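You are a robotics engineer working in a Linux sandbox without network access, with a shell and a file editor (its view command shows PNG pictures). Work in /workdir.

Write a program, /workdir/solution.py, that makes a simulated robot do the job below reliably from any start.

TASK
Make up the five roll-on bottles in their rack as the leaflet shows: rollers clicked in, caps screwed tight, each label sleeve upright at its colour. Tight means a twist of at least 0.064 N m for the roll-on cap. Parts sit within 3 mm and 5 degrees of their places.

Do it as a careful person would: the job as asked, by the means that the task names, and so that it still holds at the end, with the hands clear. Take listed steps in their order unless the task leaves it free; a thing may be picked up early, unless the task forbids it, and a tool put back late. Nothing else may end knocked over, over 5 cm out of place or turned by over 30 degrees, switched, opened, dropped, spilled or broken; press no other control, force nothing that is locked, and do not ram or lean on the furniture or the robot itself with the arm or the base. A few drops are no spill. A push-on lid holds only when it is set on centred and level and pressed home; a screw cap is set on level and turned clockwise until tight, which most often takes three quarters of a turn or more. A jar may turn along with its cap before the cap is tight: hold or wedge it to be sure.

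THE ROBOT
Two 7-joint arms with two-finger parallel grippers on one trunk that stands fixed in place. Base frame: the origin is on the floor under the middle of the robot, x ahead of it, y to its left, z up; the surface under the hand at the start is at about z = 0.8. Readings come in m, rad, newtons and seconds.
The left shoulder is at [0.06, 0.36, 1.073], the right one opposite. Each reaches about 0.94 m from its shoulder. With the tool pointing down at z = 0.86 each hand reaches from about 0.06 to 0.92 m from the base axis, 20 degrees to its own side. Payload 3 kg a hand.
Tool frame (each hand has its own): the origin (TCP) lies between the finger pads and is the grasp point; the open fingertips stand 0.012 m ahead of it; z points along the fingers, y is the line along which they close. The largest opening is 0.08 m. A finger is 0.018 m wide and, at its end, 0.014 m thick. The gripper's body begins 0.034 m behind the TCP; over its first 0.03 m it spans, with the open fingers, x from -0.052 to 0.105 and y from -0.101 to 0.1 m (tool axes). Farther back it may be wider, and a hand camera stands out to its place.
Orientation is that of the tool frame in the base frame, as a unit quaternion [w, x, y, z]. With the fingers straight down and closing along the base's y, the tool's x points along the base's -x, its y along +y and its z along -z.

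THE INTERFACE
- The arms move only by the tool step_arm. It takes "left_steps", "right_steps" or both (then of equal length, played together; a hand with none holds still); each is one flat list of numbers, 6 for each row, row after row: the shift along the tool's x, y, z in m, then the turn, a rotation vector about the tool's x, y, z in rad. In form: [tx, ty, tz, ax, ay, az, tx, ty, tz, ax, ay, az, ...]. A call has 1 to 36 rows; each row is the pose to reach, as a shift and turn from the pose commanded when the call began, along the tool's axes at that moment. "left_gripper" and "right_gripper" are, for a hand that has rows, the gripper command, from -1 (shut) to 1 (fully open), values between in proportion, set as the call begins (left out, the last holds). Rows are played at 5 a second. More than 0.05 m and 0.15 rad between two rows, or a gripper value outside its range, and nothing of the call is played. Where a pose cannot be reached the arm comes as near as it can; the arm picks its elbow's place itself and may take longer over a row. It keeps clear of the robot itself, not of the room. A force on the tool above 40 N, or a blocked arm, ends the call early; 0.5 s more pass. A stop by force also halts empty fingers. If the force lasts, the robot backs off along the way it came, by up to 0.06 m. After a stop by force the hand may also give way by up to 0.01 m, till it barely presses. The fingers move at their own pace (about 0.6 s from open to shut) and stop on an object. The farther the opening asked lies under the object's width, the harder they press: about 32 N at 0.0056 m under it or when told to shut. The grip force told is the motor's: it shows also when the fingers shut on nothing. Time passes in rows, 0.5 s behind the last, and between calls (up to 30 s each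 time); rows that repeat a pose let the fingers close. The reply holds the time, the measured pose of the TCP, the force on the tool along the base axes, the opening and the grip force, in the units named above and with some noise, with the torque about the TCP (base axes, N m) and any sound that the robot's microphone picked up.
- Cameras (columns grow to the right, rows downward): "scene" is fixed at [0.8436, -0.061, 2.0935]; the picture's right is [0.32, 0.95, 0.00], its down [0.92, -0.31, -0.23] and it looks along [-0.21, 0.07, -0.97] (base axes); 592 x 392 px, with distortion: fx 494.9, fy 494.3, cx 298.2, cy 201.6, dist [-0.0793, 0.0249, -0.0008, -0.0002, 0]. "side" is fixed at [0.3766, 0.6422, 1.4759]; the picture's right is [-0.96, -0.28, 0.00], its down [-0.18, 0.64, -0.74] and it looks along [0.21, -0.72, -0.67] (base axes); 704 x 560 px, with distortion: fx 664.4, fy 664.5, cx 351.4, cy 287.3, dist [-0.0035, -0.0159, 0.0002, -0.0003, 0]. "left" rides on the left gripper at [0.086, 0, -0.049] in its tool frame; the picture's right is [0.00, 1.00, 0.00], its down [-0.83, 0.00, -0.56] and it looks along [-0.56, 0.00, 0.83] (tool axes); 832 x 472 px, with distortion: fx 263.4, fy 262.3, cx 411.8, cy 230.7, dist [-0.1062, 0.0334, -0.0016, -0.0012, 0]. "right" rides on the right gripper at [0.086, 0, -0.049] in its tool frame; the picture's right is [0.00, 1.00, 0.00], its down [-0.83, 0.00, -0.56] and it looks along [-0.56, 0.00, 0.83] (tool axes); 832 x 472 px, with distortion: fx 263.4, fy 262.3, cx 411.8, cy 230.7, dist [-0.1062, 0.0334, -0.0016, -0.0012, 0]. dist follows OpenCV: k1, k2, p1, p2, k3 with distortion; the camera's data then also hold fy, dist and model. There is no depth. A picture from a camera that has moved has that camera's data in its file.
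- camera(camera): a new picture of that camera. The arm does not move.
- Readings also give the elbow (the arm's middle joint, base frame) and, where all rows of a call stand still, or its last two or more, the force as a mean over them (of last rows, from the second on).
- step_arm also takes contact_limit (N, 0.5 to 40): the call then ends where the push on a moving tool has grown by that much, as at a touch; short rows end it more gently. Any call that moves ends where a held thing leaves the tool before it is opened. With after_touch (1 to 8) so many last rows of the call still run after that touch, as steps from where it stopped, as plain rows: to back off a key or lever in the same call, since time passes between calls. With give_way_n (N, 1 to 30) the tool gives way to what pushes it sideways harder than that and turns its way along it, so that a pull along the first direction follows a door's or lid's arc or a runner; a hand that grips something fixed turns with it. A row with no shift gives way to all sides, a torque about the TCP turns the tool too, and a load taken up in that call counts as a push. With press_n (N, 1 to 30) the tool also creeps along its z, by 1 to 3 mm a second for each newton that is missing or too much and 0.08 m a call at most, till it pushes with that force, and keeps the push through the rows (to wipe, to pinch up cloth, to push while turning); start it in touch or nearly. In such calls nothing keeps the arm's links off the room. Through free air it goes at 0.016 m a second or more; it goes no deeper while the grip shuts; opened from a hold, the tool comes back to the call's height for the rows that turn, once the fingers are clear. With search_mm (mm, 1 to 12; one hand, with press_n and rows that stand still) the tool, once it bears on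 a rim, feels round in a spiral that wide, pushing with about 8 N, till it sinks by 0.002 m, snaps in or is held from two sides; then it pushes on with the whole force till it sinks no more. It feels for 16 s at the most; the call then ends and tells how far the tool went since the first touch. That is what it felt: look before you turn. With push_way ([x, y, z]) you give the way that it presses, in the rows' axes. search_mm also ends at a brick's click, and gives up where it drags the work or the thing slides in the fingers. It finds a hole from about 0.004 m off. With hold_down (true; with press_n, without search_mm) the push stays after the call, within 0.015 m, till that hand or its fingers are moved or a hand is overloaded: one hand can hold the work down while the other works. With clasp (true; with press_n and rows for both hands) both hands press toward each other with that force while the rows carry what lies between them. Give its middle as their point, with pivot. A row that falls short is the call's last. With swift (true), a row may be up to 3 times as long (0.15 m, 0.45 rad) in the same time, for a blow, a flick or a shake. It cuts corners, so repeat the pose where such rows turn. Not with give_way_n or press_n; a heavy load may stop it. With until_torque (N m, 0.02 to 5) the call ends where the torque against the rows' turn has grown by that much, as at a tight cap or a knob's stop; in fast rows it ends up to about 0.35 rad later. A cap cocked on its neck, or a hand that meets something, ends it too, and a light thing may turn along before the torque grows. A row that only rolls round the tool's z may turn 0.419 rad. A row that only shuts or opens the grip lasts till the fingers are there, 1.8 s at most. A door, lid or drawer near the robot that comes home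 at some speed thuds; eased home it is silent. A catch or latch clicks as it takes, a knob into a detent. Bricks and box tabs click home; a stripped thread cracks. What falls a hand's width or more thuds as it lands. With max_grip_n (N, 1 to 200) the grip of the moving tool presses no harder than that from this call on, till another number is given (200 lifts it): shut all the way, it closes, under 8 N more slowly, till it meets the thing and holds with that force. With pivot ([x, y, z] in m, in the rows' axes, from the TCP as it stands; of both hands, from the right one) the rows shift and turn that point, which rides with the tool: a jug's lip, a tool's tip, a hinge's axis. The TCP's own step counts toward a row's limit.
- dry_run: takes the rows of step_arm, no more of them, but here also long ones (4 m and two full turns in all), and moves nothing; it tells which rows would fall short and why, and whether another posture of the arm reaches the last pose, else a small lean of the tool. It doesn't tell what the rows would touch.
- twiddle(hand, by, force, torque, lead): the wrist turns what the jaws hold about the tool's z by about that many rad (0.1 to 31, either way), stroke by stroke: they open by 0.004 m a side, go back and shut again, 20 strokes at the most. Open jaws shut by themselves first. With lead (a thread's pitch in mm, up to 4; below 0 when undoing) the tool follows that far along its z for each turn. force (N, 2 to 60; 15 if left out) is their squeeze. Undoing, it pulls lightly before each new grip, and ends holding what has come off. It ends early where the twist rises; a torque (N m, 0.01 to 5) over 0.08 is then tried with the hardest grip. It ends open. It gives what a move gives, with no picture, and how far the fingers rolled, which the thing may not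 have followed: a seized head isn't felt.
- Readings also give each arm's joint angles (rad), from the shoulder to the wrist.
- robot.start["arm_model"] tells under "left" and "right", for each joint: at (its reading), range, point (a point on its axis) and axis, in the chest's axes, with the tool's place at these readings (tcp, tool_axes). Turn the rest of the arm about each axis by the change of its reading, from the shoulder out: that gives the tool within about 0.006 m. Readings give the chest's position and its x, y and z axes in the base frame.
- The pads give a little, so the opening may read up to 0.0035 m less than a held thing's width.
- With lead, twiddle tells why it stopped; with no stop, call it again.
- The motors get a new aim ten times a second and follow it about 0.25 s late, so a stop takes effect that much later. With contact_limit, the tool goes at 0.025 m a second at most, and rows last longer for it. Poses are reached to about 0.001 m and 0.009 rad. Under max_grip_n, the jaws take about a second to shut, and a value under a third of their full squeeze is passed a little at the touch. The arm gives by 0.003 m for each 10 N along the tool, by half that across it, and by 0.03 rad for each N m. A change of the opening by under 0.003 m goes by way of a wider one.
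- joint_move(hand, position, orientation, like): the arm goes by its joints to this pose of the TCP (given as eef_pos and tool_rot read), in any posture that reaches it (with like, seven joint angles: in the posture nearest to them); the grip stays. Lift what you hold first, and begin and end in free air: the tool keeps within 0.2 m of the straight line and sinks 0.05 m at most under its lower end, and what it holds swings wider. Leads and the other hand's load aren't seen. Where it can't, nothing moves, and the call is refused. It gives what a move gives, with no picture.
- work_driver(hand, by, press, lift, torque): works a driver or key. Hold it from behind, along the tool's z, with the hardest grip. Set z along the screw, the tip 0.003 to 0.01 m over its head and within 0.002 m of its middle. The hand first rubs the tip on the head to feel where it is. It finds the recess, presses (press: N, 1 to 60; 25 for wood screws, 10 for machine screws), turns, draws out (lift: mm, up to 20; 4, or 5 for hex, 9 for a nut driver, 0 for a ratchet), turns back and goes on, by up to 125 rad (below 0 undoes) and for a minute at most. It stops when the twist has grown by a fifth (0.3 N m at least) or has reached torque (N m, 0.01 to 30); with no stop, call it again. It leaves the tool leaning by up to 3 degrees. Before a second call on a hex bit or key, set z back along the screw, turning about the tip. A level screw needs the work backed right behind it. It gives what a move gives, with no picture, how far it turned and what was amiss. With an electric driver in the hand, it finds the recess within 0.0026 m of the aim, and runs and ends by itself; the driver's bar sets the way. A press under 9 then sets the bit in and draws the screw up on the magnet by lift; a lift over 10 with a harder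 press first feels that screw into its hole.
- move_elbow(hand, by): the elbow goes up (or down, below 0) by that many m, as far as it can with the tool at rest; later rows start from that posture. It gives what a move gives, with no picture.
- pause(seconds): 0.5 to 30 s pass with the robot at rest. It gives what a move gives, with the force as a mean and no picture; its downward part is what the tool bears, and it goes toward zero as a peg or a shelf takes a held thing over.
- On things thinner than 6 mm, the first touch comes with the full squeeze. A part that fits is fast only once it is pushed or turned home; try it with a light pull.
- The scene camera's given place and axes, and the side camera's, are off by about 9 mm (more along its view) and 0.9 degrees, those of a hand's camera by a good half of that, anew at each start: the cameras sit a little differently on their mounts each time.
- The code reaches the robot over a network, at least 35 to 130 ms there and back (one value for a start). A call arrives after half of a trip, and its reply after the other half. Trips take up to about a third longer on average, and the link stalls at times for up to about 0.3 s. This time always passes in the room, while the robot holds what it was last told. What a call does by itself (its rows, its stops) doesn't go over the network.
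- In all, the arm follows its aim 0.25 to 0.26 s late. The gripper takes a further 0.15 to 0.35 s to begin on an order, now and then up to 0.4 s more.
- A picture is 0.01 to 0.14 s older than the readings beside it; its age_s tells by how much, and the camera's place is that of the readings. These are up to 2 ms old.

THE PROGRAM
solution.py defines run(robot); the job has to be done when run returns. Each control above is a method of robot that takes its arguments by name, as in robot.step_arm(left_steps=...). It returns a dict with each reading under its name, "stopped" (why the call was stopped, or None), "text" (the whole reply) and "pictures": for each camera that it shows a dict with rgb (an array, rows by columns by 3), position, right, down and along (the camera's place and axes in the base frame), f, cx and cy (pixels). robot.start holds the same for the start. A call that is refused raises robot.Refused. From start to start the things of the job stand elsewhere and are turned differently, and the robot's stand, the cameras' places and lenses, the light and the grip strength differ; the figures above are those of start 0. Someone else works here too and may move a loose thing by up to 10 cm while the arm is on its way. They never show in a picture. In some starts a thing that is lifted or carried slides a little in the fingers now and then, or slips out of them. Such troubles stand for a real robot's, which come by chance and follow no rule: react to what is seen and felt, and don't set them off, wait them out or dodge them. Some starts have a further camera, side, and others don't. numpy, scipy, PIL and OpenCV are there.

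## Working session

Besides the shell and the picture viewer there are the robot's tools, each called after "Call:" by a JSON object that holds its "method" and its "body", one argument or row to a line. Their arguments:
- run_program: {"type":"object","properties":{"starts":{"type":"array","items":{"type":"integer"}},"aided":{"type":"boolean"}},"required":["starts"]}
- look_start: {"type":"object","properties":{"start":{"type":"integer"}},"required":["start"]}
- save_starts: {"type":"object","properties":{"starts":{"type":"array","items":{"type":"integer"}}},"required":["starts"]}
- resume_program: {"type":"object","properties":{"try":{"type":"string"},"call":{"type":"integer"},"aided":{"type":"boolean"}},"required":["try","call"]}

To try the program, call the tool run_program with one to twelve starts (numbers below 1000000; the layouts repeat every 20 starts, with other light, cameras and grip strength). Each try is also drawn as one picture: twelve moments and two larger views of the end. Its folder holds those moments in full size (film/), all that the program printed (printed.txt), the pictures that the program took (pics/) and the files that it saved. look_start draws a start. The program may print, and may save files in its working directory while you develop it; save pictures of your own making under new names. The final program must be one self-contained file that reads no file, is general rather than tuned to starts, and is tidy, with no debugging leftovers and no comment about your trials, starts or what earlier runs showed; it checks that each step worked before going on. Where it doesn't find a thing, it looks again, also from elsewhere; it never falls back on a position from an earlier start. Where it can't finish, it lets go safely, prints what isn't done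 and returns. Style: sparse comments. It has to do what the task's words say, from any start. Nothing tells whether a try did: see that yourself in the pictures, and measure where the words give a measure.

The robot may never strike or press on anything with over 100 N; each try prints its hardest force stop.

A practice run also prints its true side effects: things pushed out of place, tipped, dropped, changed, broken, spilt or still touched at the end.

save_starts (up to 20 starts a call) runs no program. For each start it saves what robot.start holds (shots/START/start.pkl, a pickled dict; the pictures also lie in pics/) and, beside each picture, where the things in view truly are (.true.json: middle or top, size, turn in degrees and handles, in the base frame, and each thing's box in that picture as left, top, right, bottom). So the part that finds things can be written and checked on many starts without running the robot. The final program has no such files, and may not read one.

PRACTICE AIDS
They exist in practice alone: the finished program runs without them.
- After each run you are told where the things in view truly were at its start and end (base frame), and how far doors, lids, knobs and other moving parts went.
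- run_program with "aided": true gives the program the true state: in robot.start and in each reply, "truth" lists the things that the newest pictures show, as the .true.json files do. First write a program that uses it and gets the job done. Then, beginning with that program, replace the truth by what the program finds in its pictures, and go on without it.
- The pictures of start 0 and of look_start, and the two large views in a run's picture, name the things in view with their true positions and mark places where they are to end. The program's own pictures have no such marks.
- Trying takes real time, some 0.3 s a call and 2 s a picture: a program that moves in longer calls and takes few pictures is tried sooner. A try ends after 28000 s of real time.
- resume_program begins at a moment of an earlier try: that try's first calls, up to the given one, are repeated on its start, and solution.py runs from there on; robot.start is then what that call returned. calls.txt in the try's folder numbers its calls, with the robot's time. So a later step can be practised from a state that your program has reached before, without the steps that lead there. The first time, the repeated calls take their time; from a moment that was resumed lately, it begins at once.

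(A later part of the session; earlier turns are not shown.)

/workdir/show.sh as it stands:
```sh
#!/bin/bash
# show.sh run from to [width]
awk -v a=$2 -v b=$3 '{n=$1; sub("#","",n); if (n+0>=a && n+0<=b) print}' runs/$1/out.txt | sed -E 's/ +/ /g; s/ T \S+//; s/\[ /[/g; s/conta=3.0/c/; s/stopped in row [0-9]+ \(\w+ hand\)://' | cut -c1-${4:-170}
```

Call:
{"method": "run_program", "body": {
  "starts": [140,143,146,149,152,157],
  "aided": true
}}

```text
start 140: the program ran to its end; ended at 765 s after 316 calls; force stops 0; side effects: none; picture: runs/036_start140/film.png
truly, at the start (base frame, m): bottle rack middle [0.71, 0.001, 0.814], turned -95.0 degrees; roll-on bottle middle [0.606, 0.111, 0.834], turned 7.0 degrees; purple label sleeve middle [0.614, -0.076, 0.813], turned -91.0 degrees; roll-on bottle middle [0.572, 0.317, 0.834], turned -3.0 degrees; green label sleeve middle [0.546, 0.143, 0.813], turned 60.0 degrees; roll-on bottle middle [0.697, 0.177, 0.834], turned -48.0 degrees; yellow label sleeve middle [0.618, -0.152, 0.813], turned -88.0 degrees; roll-on bottle middle [0.626, 0.267, 0.834], turned -54.0 degrees; pink label sleeve middle [0.618, -0.014, 0.813], turned -83.0 degrees; roll-on bottle middle [0.694, 0.32, 0.834], turned 174.0 degrees; blue label sleeve middle [0.625, 0.058, 0.813], turned -81.0 degrees; roller insert middle [0.521, 0.013, 0.812], turned -92.0 degrees; roll-on cap middle [0.545, -0.134, 0.816], turned -62.0 degrees; roller insert middle [0.671, 0.233, 0.812], turned -124.0 degrees; roll-on cap middle [0.514, -0.233, 0.816], turned 37.0 degrees; roller insert middle [0.652, 0.174, 0.812], turned -43.0 degrees
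truly, at the end (base frame, m): bottle rack middle [0.71, 0.001, 0.814], turned -95.0 degrees; roll-on bottle middle [0.606, 0.111, 0.834], turned 7.0 degrees; purple label sleeve middle [0.614, -0.076, 0.813], turned -91.0 degrees; roll-on bottle middle [0.572, 0.317, 0.834], turned -3.0 degrees; green label sleeve middle [0.546, 0.143, 0.813], turned 60.0 degrees; roll-on bottle middle [0.697, 0.177, 0.834], turned -48.0 degrees; yellow label sleeve middle [0.589, -0.345, 0.813], turned -165.0 degrees; roll-on bottle middle [0.626, 0.267, 0.834], turned -54.0 degrees; pink label sleeve middle [0.618, -0.135, 0.813], turned -113.0 degrees; roll-on bottle middle [0.694, 0.32, 0.834], turned 174.0 degrees; blue label sleeve middle [0.625, 0.058, 0.813], turned -81.0 degrees; roller insert middle [0.617, -0.014, 0.812], turned -98.0 degrees; roll-on cap middle [0.539, -0.374, 0.816], turned 142.0 degrees; roller insert middle [0.671, 0.233, 0.812], turned -124.0 degrees; roll-on cap middle [0.514, -0.233, 0.816], turned 37.0 degrees; roller insert middle [0.652, 0.174, 0.812], turned -43.0 degrees
inject cap there is no free spot on the table
Setback: there is no free spot on the table.
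cap 129 [] []
inject purple the yellow sleeve is not where it was seen
Setback: missing ['yellow'].
purple 235 [] []
Setback: missing ['roller'].
roller 315 [] []

start 143: the program ran to its end; ended at 1638 s after 634 calls; force stops 0; side effects: none; picture: runs/036_start143/film.png
truly, at the start (base frame, m): bottle rack middle [0.788, 0.086, 0.814], turned -88.0 degrees; roll-on bottle middle [0.598, 0.259, 0.834], turned -90.0 degrees; purple label sleeve middle [0.663, 0.035, 0.813], turned -85.0 degrees; roll-on bottle middle [0.657, 0.331, 0.834], turned 135.0 degrees; green label sleeve middle [0.703, 0.222, 0.813], turned -111.0 degrees; roll-on bottle middle [0.738, 0.339, 0.834], turned 154.0 degrees; yellow label sleeve middle [0.717, -0.021, 0.813], turned 95.0 degrees; roll-on bottle middle [0.703, 0.28, 0.834], turned -88.0 degrees; pink label sleeve middle [0.691, 0.084, 0.813], turned -105.0 degrees; roll-on bottle middle [0.791, 0.342, 0.834], turned 125.0 degrees; blue label sleeve middle [0.707, 0.166, 0.813], turned 134.0 degrees; roller insert middle [0.652, 0.146, 0.812], turned -130.0 degrees; roll-on cap middle [0.576, -0.067, 0.816], turned -122.0 degrees; roller insert middle [0.696, -0.069, 0.812], turned -27.0 degrees; roll-on cap middle [0.709, -0.29, 0.816], turned -40.0 degrees; roller insert middle [0.653, -0.211, 0.812], turned -155.0 degrees
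truly, at the end (base frame, m): 
Setback: the views of the rack do not agree.
Setback: missing ['cap'].
Setback: there is no free spot on the table.
Setback: there is no free spot on the table.
Setback: there is no free spot on the table.
Setback: there is no free spot on the table.
Setback: there is no free spot on the table.
Setback: there is no free spot on the table.
cap 251 [] [('cap', array([-0., -0., -1.]))]
inject purple there is no free spot on the table
Setback: there is no free spot on the table.
Setback: there is no free spot on the table.
Setback: there is no free spot on the table.
Setback: there is no free spot on the table.
Setback: there is no free spot on the table.
Setback: there is no free spot on the table.
Setback: there is no free spot on the table.
Setback: there is no free spot on the table.
Setback: there is no free spot on the table.
purple 429 [] [('cap', array([ 0.,  0., -1.]))]
Setback: missing ['roller'].
Setback: there is no free spot on the table.
Setback: there is no free spot on the table.
Setback: there is no free spot on the table.
Setback: there is no free spot on the table.
Setback: there is no free spot on the table.
Setback: there is no free spot on the table.
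Setback: there is no free spot on the table.
Setback: there is no free spot on the table.
roller 633 [] [('cap', array([ 0.,  0., -1.]))]

start 146: the program ran to its end; ended at 1508 s after 572 calls; force stops 0; side effects: none; picture: runs/036_start146/film.png
truly, at the start (base frame, m): bottle rack middle [0.714, 0.124, 0.814], turned -93.0 degrees; roll-on bottle middle [0.61, 0.424, 0.834], turned -84.0 degrees; purple label sleeve middle [0.631, 0.077, 0.813], turned -94.0 degrees; roll-on bottle middle [0.654, 0.471, 0.834], turned 42.0 degrees; green label sleeve middle [0.681, 0.291, 0.813], turned -84.0 degrees; roll-on bottle middle [0.58, 0.355, 0.834], turned 176.0 degrees; yellow label sleeve middle [0.637, -0.022, 0.813], turned -78.0 degrees; roll-on bottle middle [0.726, 0.323, 0.834], turned -92.0 degrees; pink label sleeve middle [0.617, 0.132, 0.813], turned -92.0 degrees; roll-on bottle middle [0.662, 0.34, 0.834], turned -40.0 degrees; blue label sleeve middle [0.639, 0.211, 0.813], turned -105.0 degrees; roller insert middle [0.513, 0.219, 0.812], turned 79.0 degrees; roll-on cap middle [0.54, 0.011, 0.816], turned 18.0 degrees; roller insert middle [0.685, 0.411, 0.812], turned 159.0 degrees; roll-on cap middle [0.566, -0.179, 0.816], turned 109.0 degrees; roller insert middle [0.576, 0.292, 0.812], turned 76.0 degrees
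truly, at the end (base frame, m): bottle rack middle [0.714, 0.124, 0.814], turned -93.0 degrees; roll-on bottle middle [0.61, 0.424, 0.834], turned -84.0 degrees; purple label sleeve middle [0.615, 0.129, 0.813], turned -112.0 degrees; roll-on bottle middle [0.654, 0.471, 0.834], turned 42.0 degrees; green label sleeve middle [0.681, 0.291, 0.813], turned -84.0 degrees; roll-on bottle middle [0.58, 0.355, 0.834], turned 176.0 degrees; yellow label sleeve middle [0.637, -0.022, 0.813], turned -78.0 degrees; roll-on bottle middle [0.726, 0.323, 0.834], turned -92.0 degrees; pink label sleeve middle [0.555, -0.1, 0.815], turned -68.0 degrees; roll-on bottle middle [0.662, 0.34, 0.834], turned -40.0 degrees; blue label sleeve middle [0.639, 0.211, 0.813], turned -105.0 degrees; roller insert middle [0.513, 0.219, 0.812], turned 79.0 degrees; roll-on cap middle [0.536, -0.042, 0.816], turned -19.0 degrees; roller insert middle [0.685, 0.411, 0.812], turned 159.0 degrees; roll-on cap middle [0.566, -0.179, 0.816], turned 109.0 degrees; roller insert middle [0.576, 0.292, 0.812], turned 76.0 degrees
inject cap there is no free spot on the table
Setback: there is no free spot on the table.
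Setback: there is no free spot on the table.
Setback: there is no free spot on the table.
Setback: there is no free spot on the table.
Setback: there is no free spot on the table.
Setback: there is no free spot on the table.
Setback: there is no free spot on the table.
cap 181 [] [('cap', array([ 0.,  0., -1.]))]
inject purple there is no free spot on the table
Setback: there is no free spot on the table.
Setback: there is no free spot on the table.
Setback: there is no free spot on the table.
Setback: there is no free spot on the table.
Setback: there is no free spot on the table.
Setback: there is no free spot on the table.
Setback: there is no free spot on the table.
purple 332 [] [('pink', array([ 0.,  0., -1.])), ('cap', array([ 0.,  0., -1.]))]
Setback: missing ['roller'].
Setback: there is no free spot on the table.
Setback: there is no free spot on the table.
Setback: there is no free spot on the table.
Setback: there is no free spot on the table.
Setback: there is no free spot on the table.
Setback: there is no free spot on the table.
Setback: there is no free spot on the table.
Setback: there is no free spot on the table.
roller 571 [] [('cap', array([ 0.,  0., -1.])), ('pink', array([0.92, 0.38, 0.  ]))]

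start 149: the program ran to its end; ended at 1230 s after 467 calls; force stops 0; side effects: none; picture: runs/036_start149/film.png
truly, at the start (base frame, m): bottle rack middle [0.778, 0.1, 0.814], turned -90.0 degrees; roll-on bottle middle [0.587, 0.343, 0.834], turned -123.0 degrees; purple label sleeve middle [0.708, 0.032, 0.813], turned -108.0 degrees; roll-on bottle middle [0.696, 0.415, 0.834], turned 138.0 degrees; green label sleeve middle [0.686, 0.261, 0.813], turned 48.0 degrees; roll-on bottle middle [0.68, 0.319, 0.834], turned -100.0 degrees; yellow label sleeve middle [0.691, -0.054, 0.813], turned -74.0 degrees; roll-on bottle middle [0.747, 0.273, 0.834], turned -84.0 degrees; pink label sleeve middle [0.67, 0.111, 0.813], turned 57.0 degrees; roll-on bottle middle [0.762, 0.363, 0.834], turned -74.0 degrees; blue label sleeve middle [0.697, 0.192, 0.813], turned -95.0 degrees; roller insert middle [0.65, 0.36, 0.812], turned -11.0 degrees; roll-on cap middle [0.625, -0.041, 0.816], turned -25.0 degrees; roller insert middle [0.744, 0.311, 0.812], turned 105.0 degrees; roll-on cap middle [0.634, -0.176, 0.816], turned -69.0 degrees; roller insert middle [0.615, 0.24, 0.812], turned 19.0 degrees
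truly, at the end (base frame, m): bottle rack middle [0.778, 0.1, 0.814], turned -90.0 degrees; roll-on bottle middle [0.587, 0.343, 0.834], turned -123.0 degrees; purple label sleeve middle [0.774, -0.269, 0.813], turned -42.0 degrees; roll-on bottle middle [0.696, 0.415, 0.834], turned 138.0 degrees; green label sleeve middle [0.686, 0.261, 0.813], turned 48.0 degrees; roll-on bottle middle [0.68, 0.319, 0.834], turned -100.0 degrees; yellow label sleeve middle [0.691, -0.054, 0.813], turned -74.0 degrees; roll-on bottle middle [0.747, 0.273, 0.834], turned -84.0 degrees; pink label sleeve middle [0.67, 0.111, 0.813], turned 57.0 degrees; roll-on bottle middle [0.762, 0.363, 0.834], turned -74.0 degrees; blue label sleeve middle [0.697, 0.192, 0.813], turned -95.0 degrees; roller insert middle [0.65, 0.36, 0.812], turned -11.0 degrees; roll-on cap middle [0.625, -0.041, 0.816], turned -25.0 degrees; roller insert middle [0.744, 0.311, 0.812], turned 105.0 degrees; roll-on cap middle [0.634, -0.176, 0.816], turned -69.0 degrees; roller insert middle [0.615, 0.24, 0.812], turned 19.0 degrees
inject cap there is no free spot on the table
Setback: there is no free spot on the table.
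cap 119 [] []
inject purple there is no free spot on the table
Setback: there is no free spot on the table.
Setback: there is no free spot on the table.
Setback: there is no free spot on the table.
Setback: there is no free spot on the table.
Setback: there is no free spot on the table.
Setback: there is no free spot on the table.
Setback: there is no free spot on the table.
purple 258 [] [('purple', array([ 0.,  0., -1.]))]
Setback: missing ['roller'].
Setback: there is no free spot on the table.
Setback: there is no free spot on the table.
Setback: there is no free spot on the table.
Setback: there is no free spot on the table.
Setback: there is no free spot on the table.
Setback: there is no free spot on the table.
Setback: there is no free spot on the table.
roller 466 [] [('roller', array([-0.42, -0.91,  0.  ]))]

start 152: the program ran to its end; ended at 1584 s after 625 calls; force stops 0; side effects: none; picture: runs/036_start152/film.png
truly, at the start (base frame, m): bottle rack middle [0.728, 0.067, 0.814], turned -90.0 degrees; roll-on bottle middle [0.628, 0.358, 0.834], turned -5.0 degrees; purple label sleeve middle [0.613, -0.031, 0.813], turned -31.0 degrees; roll-on bottle middle [0.686, 0.375, 0.834], turned -103.0 degrees; green label sleeve middle [0.595, 0.226, 0.813], turned 27.0 degrees; roll-on bottle middle [0.655, 0.156, 0.834], turned 172.0 degrees; yellow label sleeve middle [0.652, -0.108, 0.813], turned -65.0 degrees; roll-on bottle middle [0.703, 0.248, 0.834], turned -81.0 degrees; pink label sleeve middle [0.653, 0.029, 0.813], turned -115.0 degrees; roll-on bottle middle [0.592, 0.313, 0.834], turned -119.0 degrees; blue label sleeve middle [0.625, 0.087, 0.813], turned -42.0 degrees; roller insert middle [0.513, -0.039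, 0.812], turned 59.0 degrees; roll-on cap middle [0.569, -0.221, 0.816], turned 105.0 degrees; roller insert middle [0.678, -0.162, 0.812], turned -87.0 degrees; roll-on cap middle [0.645, -0.364, 0.816], turned 0.0 degrees; roller insert middle [0.568, -0.059, 0.812], turned 19.0 degrees
truly, at the end (base frame, m): bottle rack middle [0.728, 0.067, 0.814], turned -90.0 degrees; roll-on bottle middle [0.628, 0.358, 0.834], turned -5.0 degrees; purple label sleeve middle [0.535, -0.096, 0.813], turned -31.0 degrees; roll-on bottle middle [0.686, 0.375, 0.834], turned -103.0 degrees; green label sleeve middle [0.635, 0.264, 0.813], turned 33.0 degrees; roll-on bottle middle [0.655, 0.156, 0.834], turned 172.0 degrees; yellow label sleeve middle [0.652, -0.108, 0.813], turned -65.0 degrees; roll-on bottle middle [0.703, 0.248, 0.834], turned -81.0 degrees; pink label sleeve middle [0.653, 0.029, 0.813], turned -115.0 degrees; roll-on bottle middle [0.592, 0.313, 0.834], turned -119.0 degrees; blue label sleeve middle [0.625, 0.087, 0.813], turned -42.0 degrees; roller insert middle [0.613, -0.033, 0.812], turned 58.0 degrees; roll-on cap middle [0.569, -0.221, 0.816], turned 105.0 degrees; roller insert middle [0.678, -0.162, 0.812], turned -87.0 degrees; roll-on cap middle [0.645, -0.364, 0.816], turned 0.0 degrees; roller insert middle [0.568, -0.059, 0.812], turned 19.0 degrees
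inject cap there is no free spot on the table
Setback: there is no free spot on the table.
Setback: there is no free spot on the table.
Setback: there is no free spot on the table.
Setback: there is no free spot on the table.
Setback: there is no free spot on the table.
Setback: there is no free spot on the table.
Setback: there is no free spot on the table.
cap 175 [] [('cap', array([ 0.,  0., -1.]))]
inject purple there is no free spot on the table
Setback: there is no free spot on the table.
Setback: there is no free spot on the table.
Setback: there is no free spot on the table.
Setback: there is no free spot on the table.
Setback: there is no free spot on the table.
Setback: there is no free spot on the table.
Setback: there is no free spot on the table.
Setback: there is no free spot on the table.
Setback: there is no free spot on the table.
Setback: there is no free spot on the table.
Setback: there is no free spot on the table.
Setback: there is no free spot on the table.
Setback: there is no free spot on the table.
purple 421 [] [('cap', array([ 0.,  0., -1.]))]
Setback: missing ['roller'].
Setback: there is no free spot on the table.
Setback: there is no free spot on the table.
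Setback: there is no free spot on the table.
Setback: there is no free spot on the table.
Setback: there is no free spot on the table.
Setback: there is no free spot on the table.
Setback: there is no free spot on the table.
Setback: there is no free spot on the table.
roller 624 [] [('cap', array([ 0.,  0., -1.]))]

start 157: the program ran to its end; ended at 1334 s after 525 calls; force stops 0; side effects: none; picture: runs/036_start157/film.png
truly, at the start (base frame, m): bottle rack middle [0.778, 0.05, 0.814], turned -90.0 degrees; roll-on bottle middle [0.66, 0.35, 0.834], turned -4.0 degrees; purple label sleeve middle [0.715, -0.047, 0.813], turned 92.0 degrees; roll-on bottle middle [0.589, 0.241, 0.834], turned -37.0 degrees; green label sleeve middle [0.719, 0.283, 0.813], turned -109.0 degrees; roll-on bottle middle [0.649, 0.28, 0.834], turned -110.0 degrees; yellow label sleeve middle [0.722, -0.123, 0.813], turned -81.0 degrees; roll-on bottle middle [0.785, 0.21, 0.834], turned -85.0 degrees; pink label sleeve middle [0.665, 0.036, 0.813], turned -167.0 degrees; roll-on bottle middle [0.745, 0.362, 0.834], turned 123.0 degrees; blue label sleeve middle [0.71, 0.173, 0.813], turned 162.0 degrees; roller insert middle [0.667, -0.119, 0.812], turned -101.0 degrees; roll-on cap middle [0.665, -0.204, 0.816], turned 118.0 degrees; roller insert middle [0.563, -0.048, 0.812], turned -122.0 degrees; roll-on cap middle [0.655, -0.322, 0.816], turned 155.0 degrees; roller insert middle [0.766, 0.291, 0.812], turned 142.0 degrees
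truly, at the end (base frame, m): bottle rack middle [0.778, 0.05, 0.814], turned -90.0 degrees; roll-on bottle middle [0.66, 0.35, 0.834], turned -4.0 degrees; purple label sleeve middle [0.666, -0.024, 0.813], turned 92.0 degrees; roll-on bottle middle [0.589, 0.241, 0.834], turned -37.0 degrees; green label sleeve middle [0.719, 0.283, 0.813], turned -109.0 degrees; roll-on bottle middle [0.649, 0.28, 0.834], turned -110.0 degrees; yellow label sleeve middle [0.685, -0.164, 0.813], turned -93.0 degrees; roll-on bottle middle [0.785, 0.21, 0.834], turned -85.0 degrees; pink label sleeve middle [0.665, 0.036, 0.813], turned -167.0 degrees; roll-on bottle middle [0.745, 0.362, 0.834], turned 123.0 degrees; blue label sleeve middle [0.71, 0.173, 0.813], turned 162.0 degrees; roller insert middle [0.667, -0.119, 0.812], turned -101.0 degrees; roll-on cap middle [0.685, -0.254, 0.816], turned 118.0 degrees; roller insert middle [0.563, -0.048, 0.812], turned -122.0 degrees; roll-on cap middle [0.655, -0.322, 0.816], turned 155.0 degrees; roller insert middle [0.766, 0.291, 0.812], turned 142.0 degrees
inject cap there is no free spot on the table
Setback: there is no free spot on the table.
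Setback: there is no free spot on the table.
Setback: there is no free spot on the table.
Setback: there is no free spot on the table.
Setback: there is no free spot on the table.
Setback: there is no free spot on the table.
Setback: there is no free spot on the table.
cap 177 [] [('cap', array([ 0.,  0., -1.]))]
inject purple there is no free spot on the table
Setback: there is no free spot on the table.
Setback: there is no free spot on the table.
Setback: there is no free spot on the table.
Setback: there is no free spot on the table.
Setback: there is no free spot on the table.
Setback: there is no free spot on the table.
Setback: there is no free spot on the table.
purple 316 [] [('purple', array([ 0.,  0., -1.])), ('cap', array([ 0.,  0., -1.]))]
Setback: missing ['roller'].
Setback: there is no free spot on the table.
Setback: there is no free spot on the table.
Setback: there is no free spot on the table.
Setback: there is no free spot on the table.
Setback: there is no free spot on the table.
Setback: there is no free spot on the table.
Setback: there is no free spot on the table.
Setback: there is no free spot on the table.
roller 524 [] [('purple', array([ 0.,  0., -1.])), ('cap', array([ 0.,  0., -1.]))]
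```

```bash
cd /workdir; cp tmp/final_033.py solution.py; for s in 140 143 146 149 152 157; do echo == $s; grep -E "^#" runs/036_start$s/out.txt | grep -E "RELAY|INJECT|SETBACK|INSPECT" | grep -v "SETBACK there is no free" | cut -c1-150; done
```

```text
== 140
#37 p15 RELAY right cap [ 545.89 -134.56  800.3 ] [ 521.95 -182.65  800.3 ]
#53 p18 SETBACK inject there is no free spot on the table
#53 p18 INJECTED cap
#72 p26 RELAY right cap [ 522.28 -181.72  832.3 ] [ 515.13 -339.81  812.3 ]
#90 p29 RELAY right cap [ 515.13 -339.81  812.3 ] [ 539.01 -375.02  800.3 ]
#129 p40 RELAY right yellow [ 618.11 -152.65  800.3 ] [ 559.01 -155.02  800.3 ]
#145 p43 RELAY right yellow [ 559.01 -155.02  826.3 ] [ 601.02 -320.    814.8 ]
#161 p46 RELAY right yellow [ 601.02 -320.    814.8 ] [ 599.01 -375.02  800.3 ]
#165 p47 SETBACK inject the yellow sleeve is not where it was seen
#165 p47 INJECTED purple
#165 p47 SETBACK missing ['yellow']
#184 p55 RELAY right yellow [ 581.94 -294.99  814.8 ] [ 548.2  -324.22  814.8 ]
#198 p58 RELAY right yellow [ 548.2  -324.22  814.8 ] [ 589.01 -345.02  800.3 ]
#246 p71 INJECTED roller
#246 p71 SETBACK missing ['roller']
#265 p79 RELAY right pink [617.99 -13.92 800.3 ] [ 619.01 -135.02  800.3 ]
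== 143
#20 p7 SETBACK the views of the rack do not agree
#73 p31 RELAY right cap [575.98 -66.85 800.3 ] [634.04 -52.31 800.3 ]
#87 p34 RELAY right cap [634.04 -52.31 832.3 ] [ 760.16 -257.09  812.3 ]
#106 p37 RELAY right cap [ 760.16 -257.09  812.3 ] [ 794.04 -202.31  800.3 ]
#124 p40 INJECTED cap
#124 p40 SETBACK missing ['cap']
#251 p96 RELAY right yellow [717.63 -20.31 800.3 ] [754.04 -62.71 800.3 ]
#266 p99 SETBACK inject there is no free spot on the table
#266 p99 INJECTED purple
#439 p173 INJECTED roller
#439 p173 SETBACK missing ['roller']
#457 p181 RELAY left pink [691.3   84.01 800.3 ] [714.04  17.29 800.3 ]
== 146
#37 p15 RELAY left cap [539.57  11.27 800.3 ] [535.05 -41.18 800.3 ]
#53 p18 SETBACK inject there is no free spot on the table
#53 p18 INJECTED cap
#181 p74 RELAY left pink [616.45 131.75 800.3 ] [604.99  28.82 800.3 ]
#197 p77 SETBACK inject there is no free spot on the table
#197 p77 INJECTED purple
#347 p135 INJECTED roller
#347 p135 SETBACK missing ['roller']
#365 p143 RELAY left purple [630.73  76.5  800.3 ] [614.99 128.8  800.3 ]
#417 p162 RELAY left pink [605.76  29.48 826.3 ] [567.   -96.29 814.8 ]
== 149
#37 p15 RELAY right cap [ 699.9  -108.02  800.2 ] [ 644.79 -105.04  800.2 ]
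#51 p18 SETBACK inject there is no free spot on the table
#51 p18 INJECTED cap
#69 p26 RELAY right cap [ 645.04 -104.68  832.2 ] [ 774.57 -291.04  812.2 ]
#84 p29 RELAY right cap [ 774.57 -291.04  812.2 ] [ 724.57 -245.04  800.2 ]
#119 p40 RELAY left purple [707.69  31.61 800.2 ] [664.57   1.53 800.2 ]
#132 p43 SETBACK inject there is no free spot on the table
#132 p43 INJECTED purple
#271 p101 INJECTED roller
#271 p101 SETBACK missing ['roller']
#289 p109 RELAY right purple [660.58  -6.07 826.2 ] [ 764.44 -341.87  814.7 ]
#323 p120 RELAY right purple [ 760.42 -315.47  814.7 ] [ 774.44 -268.87  800.2 ]
== 152
#37 p15 RELAY right cap [ 699.72 -238.24  800.2 ] [ 675.54 -286.    800.2 ]
#49 p18 SETBACK inject there is no free spot on the table
#49 p18 INJECTED cap
#175 p74 RELAY left green [594.9  225.99 800.2 ] [635.54 263.94 800.2 ]
#187 p77 SETBACK inject there is no free spot on the table
#187 p77 INJECTED purple
#433 p183 INJECTED roller
#433 p183 SETBACK missing ['roller']
#451 p191 RELAY right purple [613.17 -31.3  800.2 ] [535.37 -96.15 800.2 ]
== 157
#37 p15 RELAY right cap [ 665.46 -204.58  800.2 ] [ 685.48 -254.45  800.2 ]
#50 p18 SETBACK inject there is no free spot on the table
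#50 p18 INJECTED cap
#177 p74 RELAY right purple [714.68 -46.97 800.2 ] [665.04 -24.45 800.2 ]
#190 p77 SETBACK inject there is no free spot on the table
#190 p77 INJECTED purple
#327 p135 INJECTED roller
#327 p135 SETBACK missing ['roller']
#345 p143 RELAY right yellow [ 721.23 -123.32  800.2 ] [ 685.04 -164.45  800.2 ]
```

View /workdir/runs/036_start140/film.png

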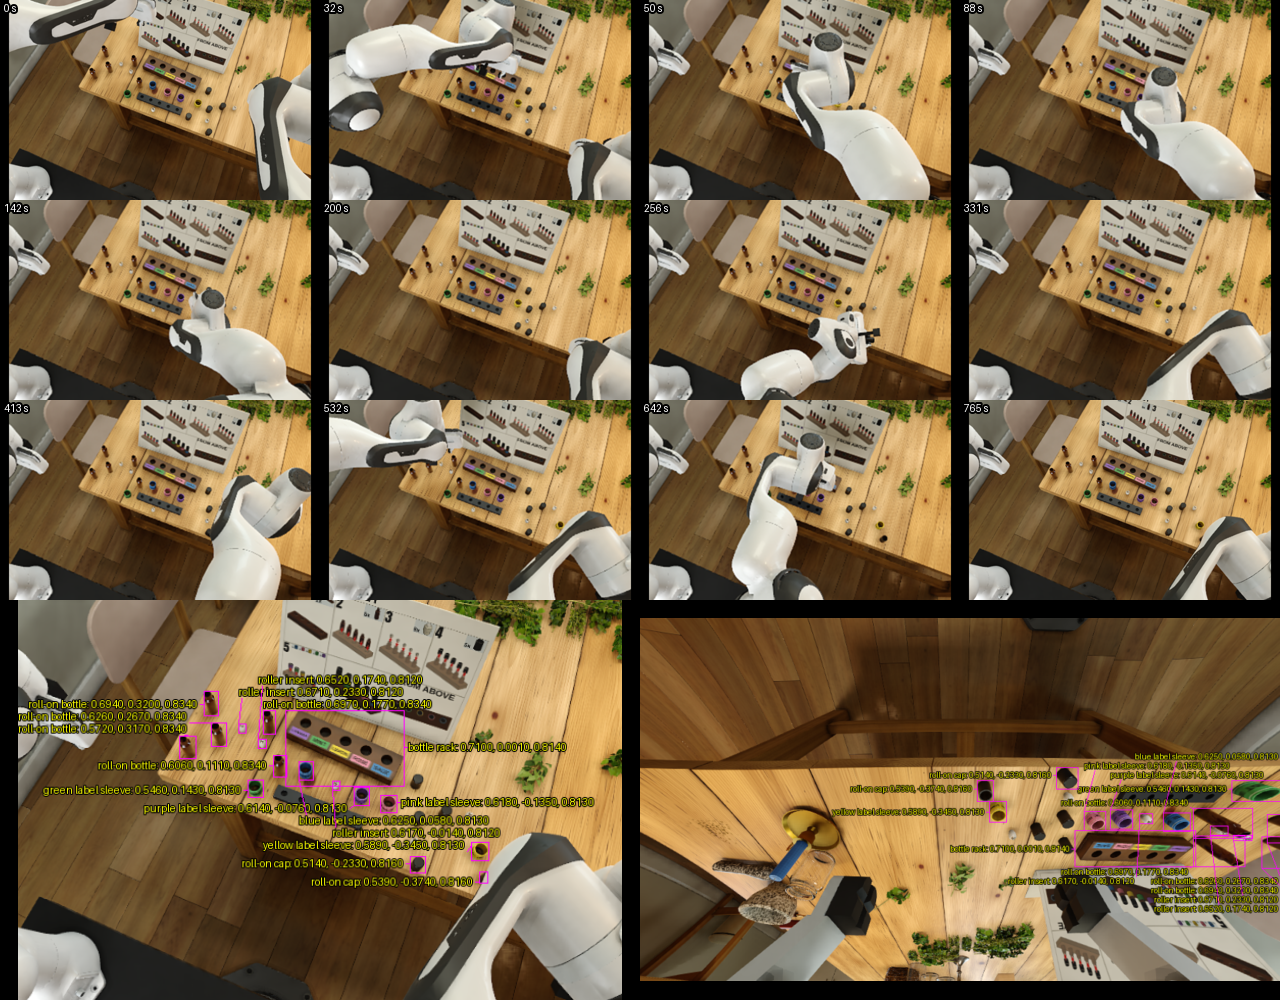

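```bash
cd /workdir && grep -E "^#(37|72|117|109|128|129) .*found" runs/036_start140/out.txt | cut -c1-120 | awk '{print $1,$4,$5,$6,$7,$8,$9,$(NF-1),$NF}' | column -c 200 | head -60; ./show.sh 036_start140 53 90 | grep -v found | cut -c1-190
```

```text
 53 t112 r [522.3 -183.1 826.3] -0.95 0.00 F [0.1 0.1 0.3] g48.9 cap[0 0 -10] y-158 t0
#53 p18 SETBACK inject there is no free spot on the table
#53 p18 INJECTED cap
#53 p18 SETBACK there is no free spot on the table
 54 t142 r [522.3 -183.1 826.3] -0.95 0.00 F [0.9 -0.2 0.6] g52.7 cap[0 0 -10] y-158 t0
 55 t145 r [650.7 -351.6 970.7] -0.40 0.00 F [0.3 1. 0.1] g79.7
 57 t147 r [646.4 -211.3 966.8] -0.40 -0.01 F [0.7 1.4 0.8] g79.7
 58 t148 r [650.5 -208.9 971.8] -0.40 0.01 F [-0.4 0. 0.4] g79.7
 60 t150 r [650.7 -68.1 971.8] -0.40 0.00 F [0.1 -1.8 -0.4] g79.7
 62 t152 r [680.8 -39.6 967.1] 0.00 -0.16 F [0.6 0.3 -0.5] g79.7
 64 t156 r [420.8 -417.1 1072.2] -0.00 0.00 F [0.5 0.1 -0.5] g79.7
 65 t159 l [650.1 351.9 970.9] 0.40 0.00 F [-0.4 0.3 -0.6] g80.0
 67 t162 l [650.1 208.8 968.7] 0.40 -0.00 F [-0.4 -0.7 0.1] g80.0
 69 t164 l [648. 67.4 970.8] 0.40 0.00 F [-0.2 0.3 0.1] g80.0
 71 t166 l [683.1 41.8 967.6] -0.00 -0.15 F [-0.3 -0.2 -0.4] g80.0
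#72 p26 rack [-0.06 -0.13 0. ] 0.02
#72 p26 RELAY right cap [522.28 -181.72 832.3 ] [515.13 -339.81 812.3 ]
 73 t200 l [419.2 420.5 1071.8] 0.00 0.00 F [0.2 -0.1 0.7] g80.0
 74 t205 r [514.7 -178.4 916. ] -0.63 0.63 F [0.4 -0.3 -0.3] g30.6 cap[7 -5 -100] y-158 t0
#75 p27 sight cap [520.91 -181.76 832.3 ] [-1.38 -0.04 0. ] 1.06
 76 t207 r [514. -176.8 853.2] -0.63 0.63 F [-0.2 -0.5 -0.1] g30.6 cap[8 -6 -37] y-158 t0
 77 t209 r [511.6 -176. 824.7] -0.63 0.63 F [0.1 0.2 0.3] g30.6 c cap[10 -7 -9] y-158 t0
#78 p28 between cap 0.9
 79 t210 r [512.8 -175.5 826.7] -0.63 0.63 F [0. 0.7 0.5] g30.6 cap[9 -8 -11] y-158 t0
 80 t211 r [514.4 -177.1 827.7] -0.63 0.63 F [-1.3 0.6 -0.7] g30.6 cap[8 -6 -12] y-158 t0
 81 t212 r [513. -176.7 826.9] -0.63 0.63 F [-0.4 0. 0.2] g30.6 cap[9 -6 -11] y-158 t0
 82 t213 r [513.7 -176.5 825.9] -0.62 0.63 F [0.1 0.2 -0.2] g30.6 cap[8 -7 -10] y-158 t0
 83 t215 r [513.7 -176.6 825.9] -0.62 0.63 F [-0.4 -0.3 0.2] g22.7 cap[8 -5 -10] y-158 t0
#83 p28 load [-10.92 0. 0.05] [0.59 -0. 0.81] 22.7
 84 t220 r [513.1 -332.8 944.6] -1.18 0.00 F [-0.4 0. -0.6] g22.7 cap[1 -2 -14] y175 t36
 85 t222 r [512.3 -335.3 943.9] -1.17 -0.95 F [0.6 -0.8 -0.2] g22.7 cap[-3 9 -10] y-157 t90
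 86 t227 r [513. -334.3 844. ] -1.17 -0.94 F [-0.7 0. -1.1] g22.7 c cap[-4 9 -10] y-158 t90
 87 t228 r [511.9 -333.8 835.9] -1.18 -0.94 F [-0.9 -0.8 -0.5] g22.7 c cap[-4 9 -10] y-158 t90
#88 p29 held cap -0.7 0.81 22.7
 89 t230 r [513. -334.1 821.9] -1.18 -0.94 F [0.3 0.7 0.1] g22.7 conta=2  CONTACT cap[-4 9 -10] y-158 t90
 90 t233 r [513. -334.2 822. ] -1.18 -0.94 F [-0.1 -0.1 0.3] g48.7 cap[1 11 -10] y-158 t90
#90 p29 RELAY right cap [515.13 -339.81 812.3 ] [539.01 -375.02 800.3 ]bash: column: command not found
```

```bash
cd /workdir && grep -E "^#(37|72) .*found" runs/036_start140/out.txt | tr -s ' ' | sed 's/\[0. 0. 1.\]//; s/found//' | cut -c1-80 | paste - - 
```

```text
#37 p15  roller [520.96 13.14 800.3 ]  0.85 1.11	#37 p15  purple [614.43 -75.82 800.3 ]  0.85 1.1
#37 p15  roller [ 559.05 -212.72 800.3 ]  0.85 1.09	#37 p15  cap [ 689.83 -176.58 800.3 ]  0.85 1.07
#37 p15  cap [ 513.86 -232.75 800.3 ]  0.85 1.05	#37 p15  yellow [ 618.13 -152.55 800.3 ]  0.85 1.04
#37 p15  cap [ 609.45 -204.71 800.3 ]  0.85 1.04	#37 p15  cap [ 545.89 -134.56 800.3 ]  0.85 1.01
#37 p15  cap [ 643.26 -254.29 800.3 ]  0.85 1.02	#37 p15  bottle [696.84 176.66 800.3 ]  0.85 0.97
#37 p15  bottle [693.91 320.26 800.3 ]  0.85 0.93	#37 p15  pink [618.23 -13.86 800.3 ]  0.85 0.94
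#37 p15  blue [625.34 58.26 800.3 ]  0.85 0.93	#37 p15  roller [ 656.68 -304.86 800.3 ]  0.85 0.98
#37 p15  green [545.87 142.51 800.3 ]  0.85 0.87	#37 p15  bottle [571.74 316.77 800.3 ]  0.85 0.79
#37 p15  bottle [626.09 267.05 800.3 ]  0.85 0.82	#37 p15  roller [652.33 174.34 800.3 ]  0.85 0.79
#37 p15  roller [671.53 232.97 800.3 ]  0.85 0.79	#37 p15  bottle [606.74 110.48 800.3 ]  0.85 0.73
#37 p15  bottle [ 488.31 -600.04 800.3 ]  0.85 0.53	#37 p15  bottle [ 488.06 -444.02 800.3 ]  0.85 0.51
#37 p15  bottle [ 487.98 -580.5 800.3 ]  0.85 0.76	#37 p15  roller [798.05 196.52 800.3 ]  0.85 0.44
#37 p15  bottle [571.74 316.77 800.3 ]  0.7 0.79	#37 p15  bottle [626.09 267.05 800.3 ]  0.7 0.82
#37 p15  roller [652.33 174.34 800.3 ]  0.7 0.79	#37 p15  roller [671.64 233.14 800.3 ]  0.7 0.94
#37 p15  bottle [606.74 110.48 800.3 ]  0.7 0.73	#72 p26  cap [ 522.28 -181.72 832.3 ] [ 0. 0. -1.] 0.7 1.1
#72 p26  purple [614.31 -75.83 800.3 ]  0.7 1.09	#72 p26  yellow [ 617.95 -152.46 800.3 ]  0.7 1.09
#72 p26  cap [ 689.78 -176.51 800.3 ]  0.7 1.08	#72 p26  roller [ 558.89 -212.46 800.3 ]  0.7 1.08
#72 p26  cap [ 513.62 -233.05 800.3 ]  0.7 1.05	#72 p26  cap [ 643.25 -254.25 800.3 ]  0.7 1.05
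#72 p26  roller [652.23 174.36 800.3 ]  0.7 1.05	#72 p26  pink [618.11 -13.85 800.3 ]  0.7 1.04
#72 p26  roller [671.19 233.03 800.3 ]  0.7 1.01	#72 p26  roller [ 656.53 -304.89 800.3 ]  0.7 1.06
#72 p26  blue [625.25 58.2 800.3 ]  0.7 1.0	#72 p26  cap [ 609.43 -204.65 800.3 ]  0.7 0.99
#72 p26  bottle [571.85 316.62 800.3 ]  0.7 0.97	#72 p26  green [545.61 142.42 800.3 ]  0.7 0.96
#72 p26  bottle [693.5 320.66 800.3 ]  0.7 0.87	#72 p26  bottle [606.34 110.65 800.3 ]  0.7 0.81
#72 p26  bottle [625.75 266.92 800.3 ]  0.7 0.7	#72 p26  bottle [696.61 176.86 800.3 ]  0.7 0.69
#72 p26  bottle [ 500.98 -543.05 800.3 ]  0.85 0.76	#72 p26  bottle [625.75 266.92 800.3 ]  0.85 0.71
#72 p26  bottle [696.63 176.85 800.3 ]  0.85 0.7	#72 p26  bottle [663.96 -36.94 840.3 ] [ 0.05 -1. 0. ] 0.85 0.59
#72 p26  bottle [678.45 161.18 812.3 ] [0.69 0.73 0. ] 0.85 0.51	#72 p26  bottle [745.96 145.15 812.3 ] [-0.86 0.51 0. ] 0.85 0.5
#72 p26  bottle [747.12 147.46 812.3 ] [-0.82 0.57 0. ] 0.85 0.5	#72 p26  bottle [624. 255.03 812.3 ] [0.18 0.98 0. ] 0.85 0.5
#72 p26  bottle [604.8 39.71 800.3 ]  0.85 0.43	#72 p26  bottle [617.88 -13.84 800.3 ]  0.85 0.48
#72 p26  bottle [ 500.98 -543.05 800.3 ]  0.7 0.76	#72 p26  bottle [625.75 266.92 800.3 ]  0.7 0.71
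```

```bash
cd /workdir && cat > tmp/q8.py <<'E'
import glob,re,numpy as np
from collections import defaultdict
T=defaultdict(list);F=[]
runs=[d for d in sorted(glob.glob('runs/*/out.txt')) if int(d[5:8])>=23]
nr=0
for d in runs:
    L=[l for l in open(d) if l[0]=='#']
    vec=lambda l:[np.array(a.split(),float) for a in re.findall(r'\[([-\d. e]+)\]',l)]
    cal=[vec(l) for l in L if ' calibrated' in l and 'None' not in l]
    lf=[l for l in L if ' leaflet' in l]
    if not lf: continue
    nr+=1
    rack=cal[-1][1];n0=lf[0].split()[0]
    sights=[(l.split()[3],vec(l)[0]) for l in L if ' sight ' in l and float(l.split()[-1])>.6]
    full=sum('INSTALL' in l for l in L)>=20
    seen=[]
    for l in L:
        w=l.split()
        if w[0]!=n0 or w[2]!='found' or not full: continue
        p=vec(l)[0];m=float(w[-1])
        if any(k==w[3] and np.linalg.norm(q-p)<5 for k,q in seen): continue
        seen.append((w[3],p))
        k=w[3] if w[3] in('bottle','cap','roller') else 'sleeve'
        if any(kk==w[3] and np.linalg.norm(q-p)<6 for kk,q in sights): T[k].append((m,np.linalg.norm((p-rack)[:2])))
        elif .6<m<.9: F.append((d[5:-8],w[3],p[:2].round(),m,round(np.linalg.norm((p-rack)[:2]))))
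print(nr)
for k,v in T.items():
    v=np.array(v);print(k,len(v),np.percentile(v[:,0],[0,1,3,10,25,50]),np.percentile(v[:,1],[50,90,99,100]))
for f in F: print(*f)
E
python - < tmp/q8.py
```

```text
60
cap 105 [0.82   0.882  0.9312 0.994  1.04   1.07  ] [260.5524072  388.9986327  433.88899525 438.28251825]
roller 105 [0.51   0.7908 0.8112 0.864  0.93   1.    ] [234.6348934  319.46847921 382.78287581 386.16468249]
bottle 104 [0.73   0.7303 0.7609 0.813  0.88   0.925 ] [256.90284968 325.87005175 388.75942462 390.31334758]
sleeve 99 [0.76   0.76   0.8188 0.85   0.915  0.98  ] [123.86981755 190.42230568 220.98867143 240.38811639]
023_start27 roller [800. 268.] 0.61 237
023_start27 roller [901. 268.] 0.65 281
028_start71 roller [918. 351.] 0.64 316
028_start72 roller [ 800. -186.] 0.62 263
028_start74 bottle [546. 356.] 0.67 295
028_start75 bottle [522. 168.] 0.86 242
028_start75 green [ 833. -408.] 0.61 461
028_start75 green [ 842. -408.] 0.61 464
028_start79 roller [ 918. -531.] 0.61 659
032_start81 bottle [ 627. -595.] 0.66 704
```

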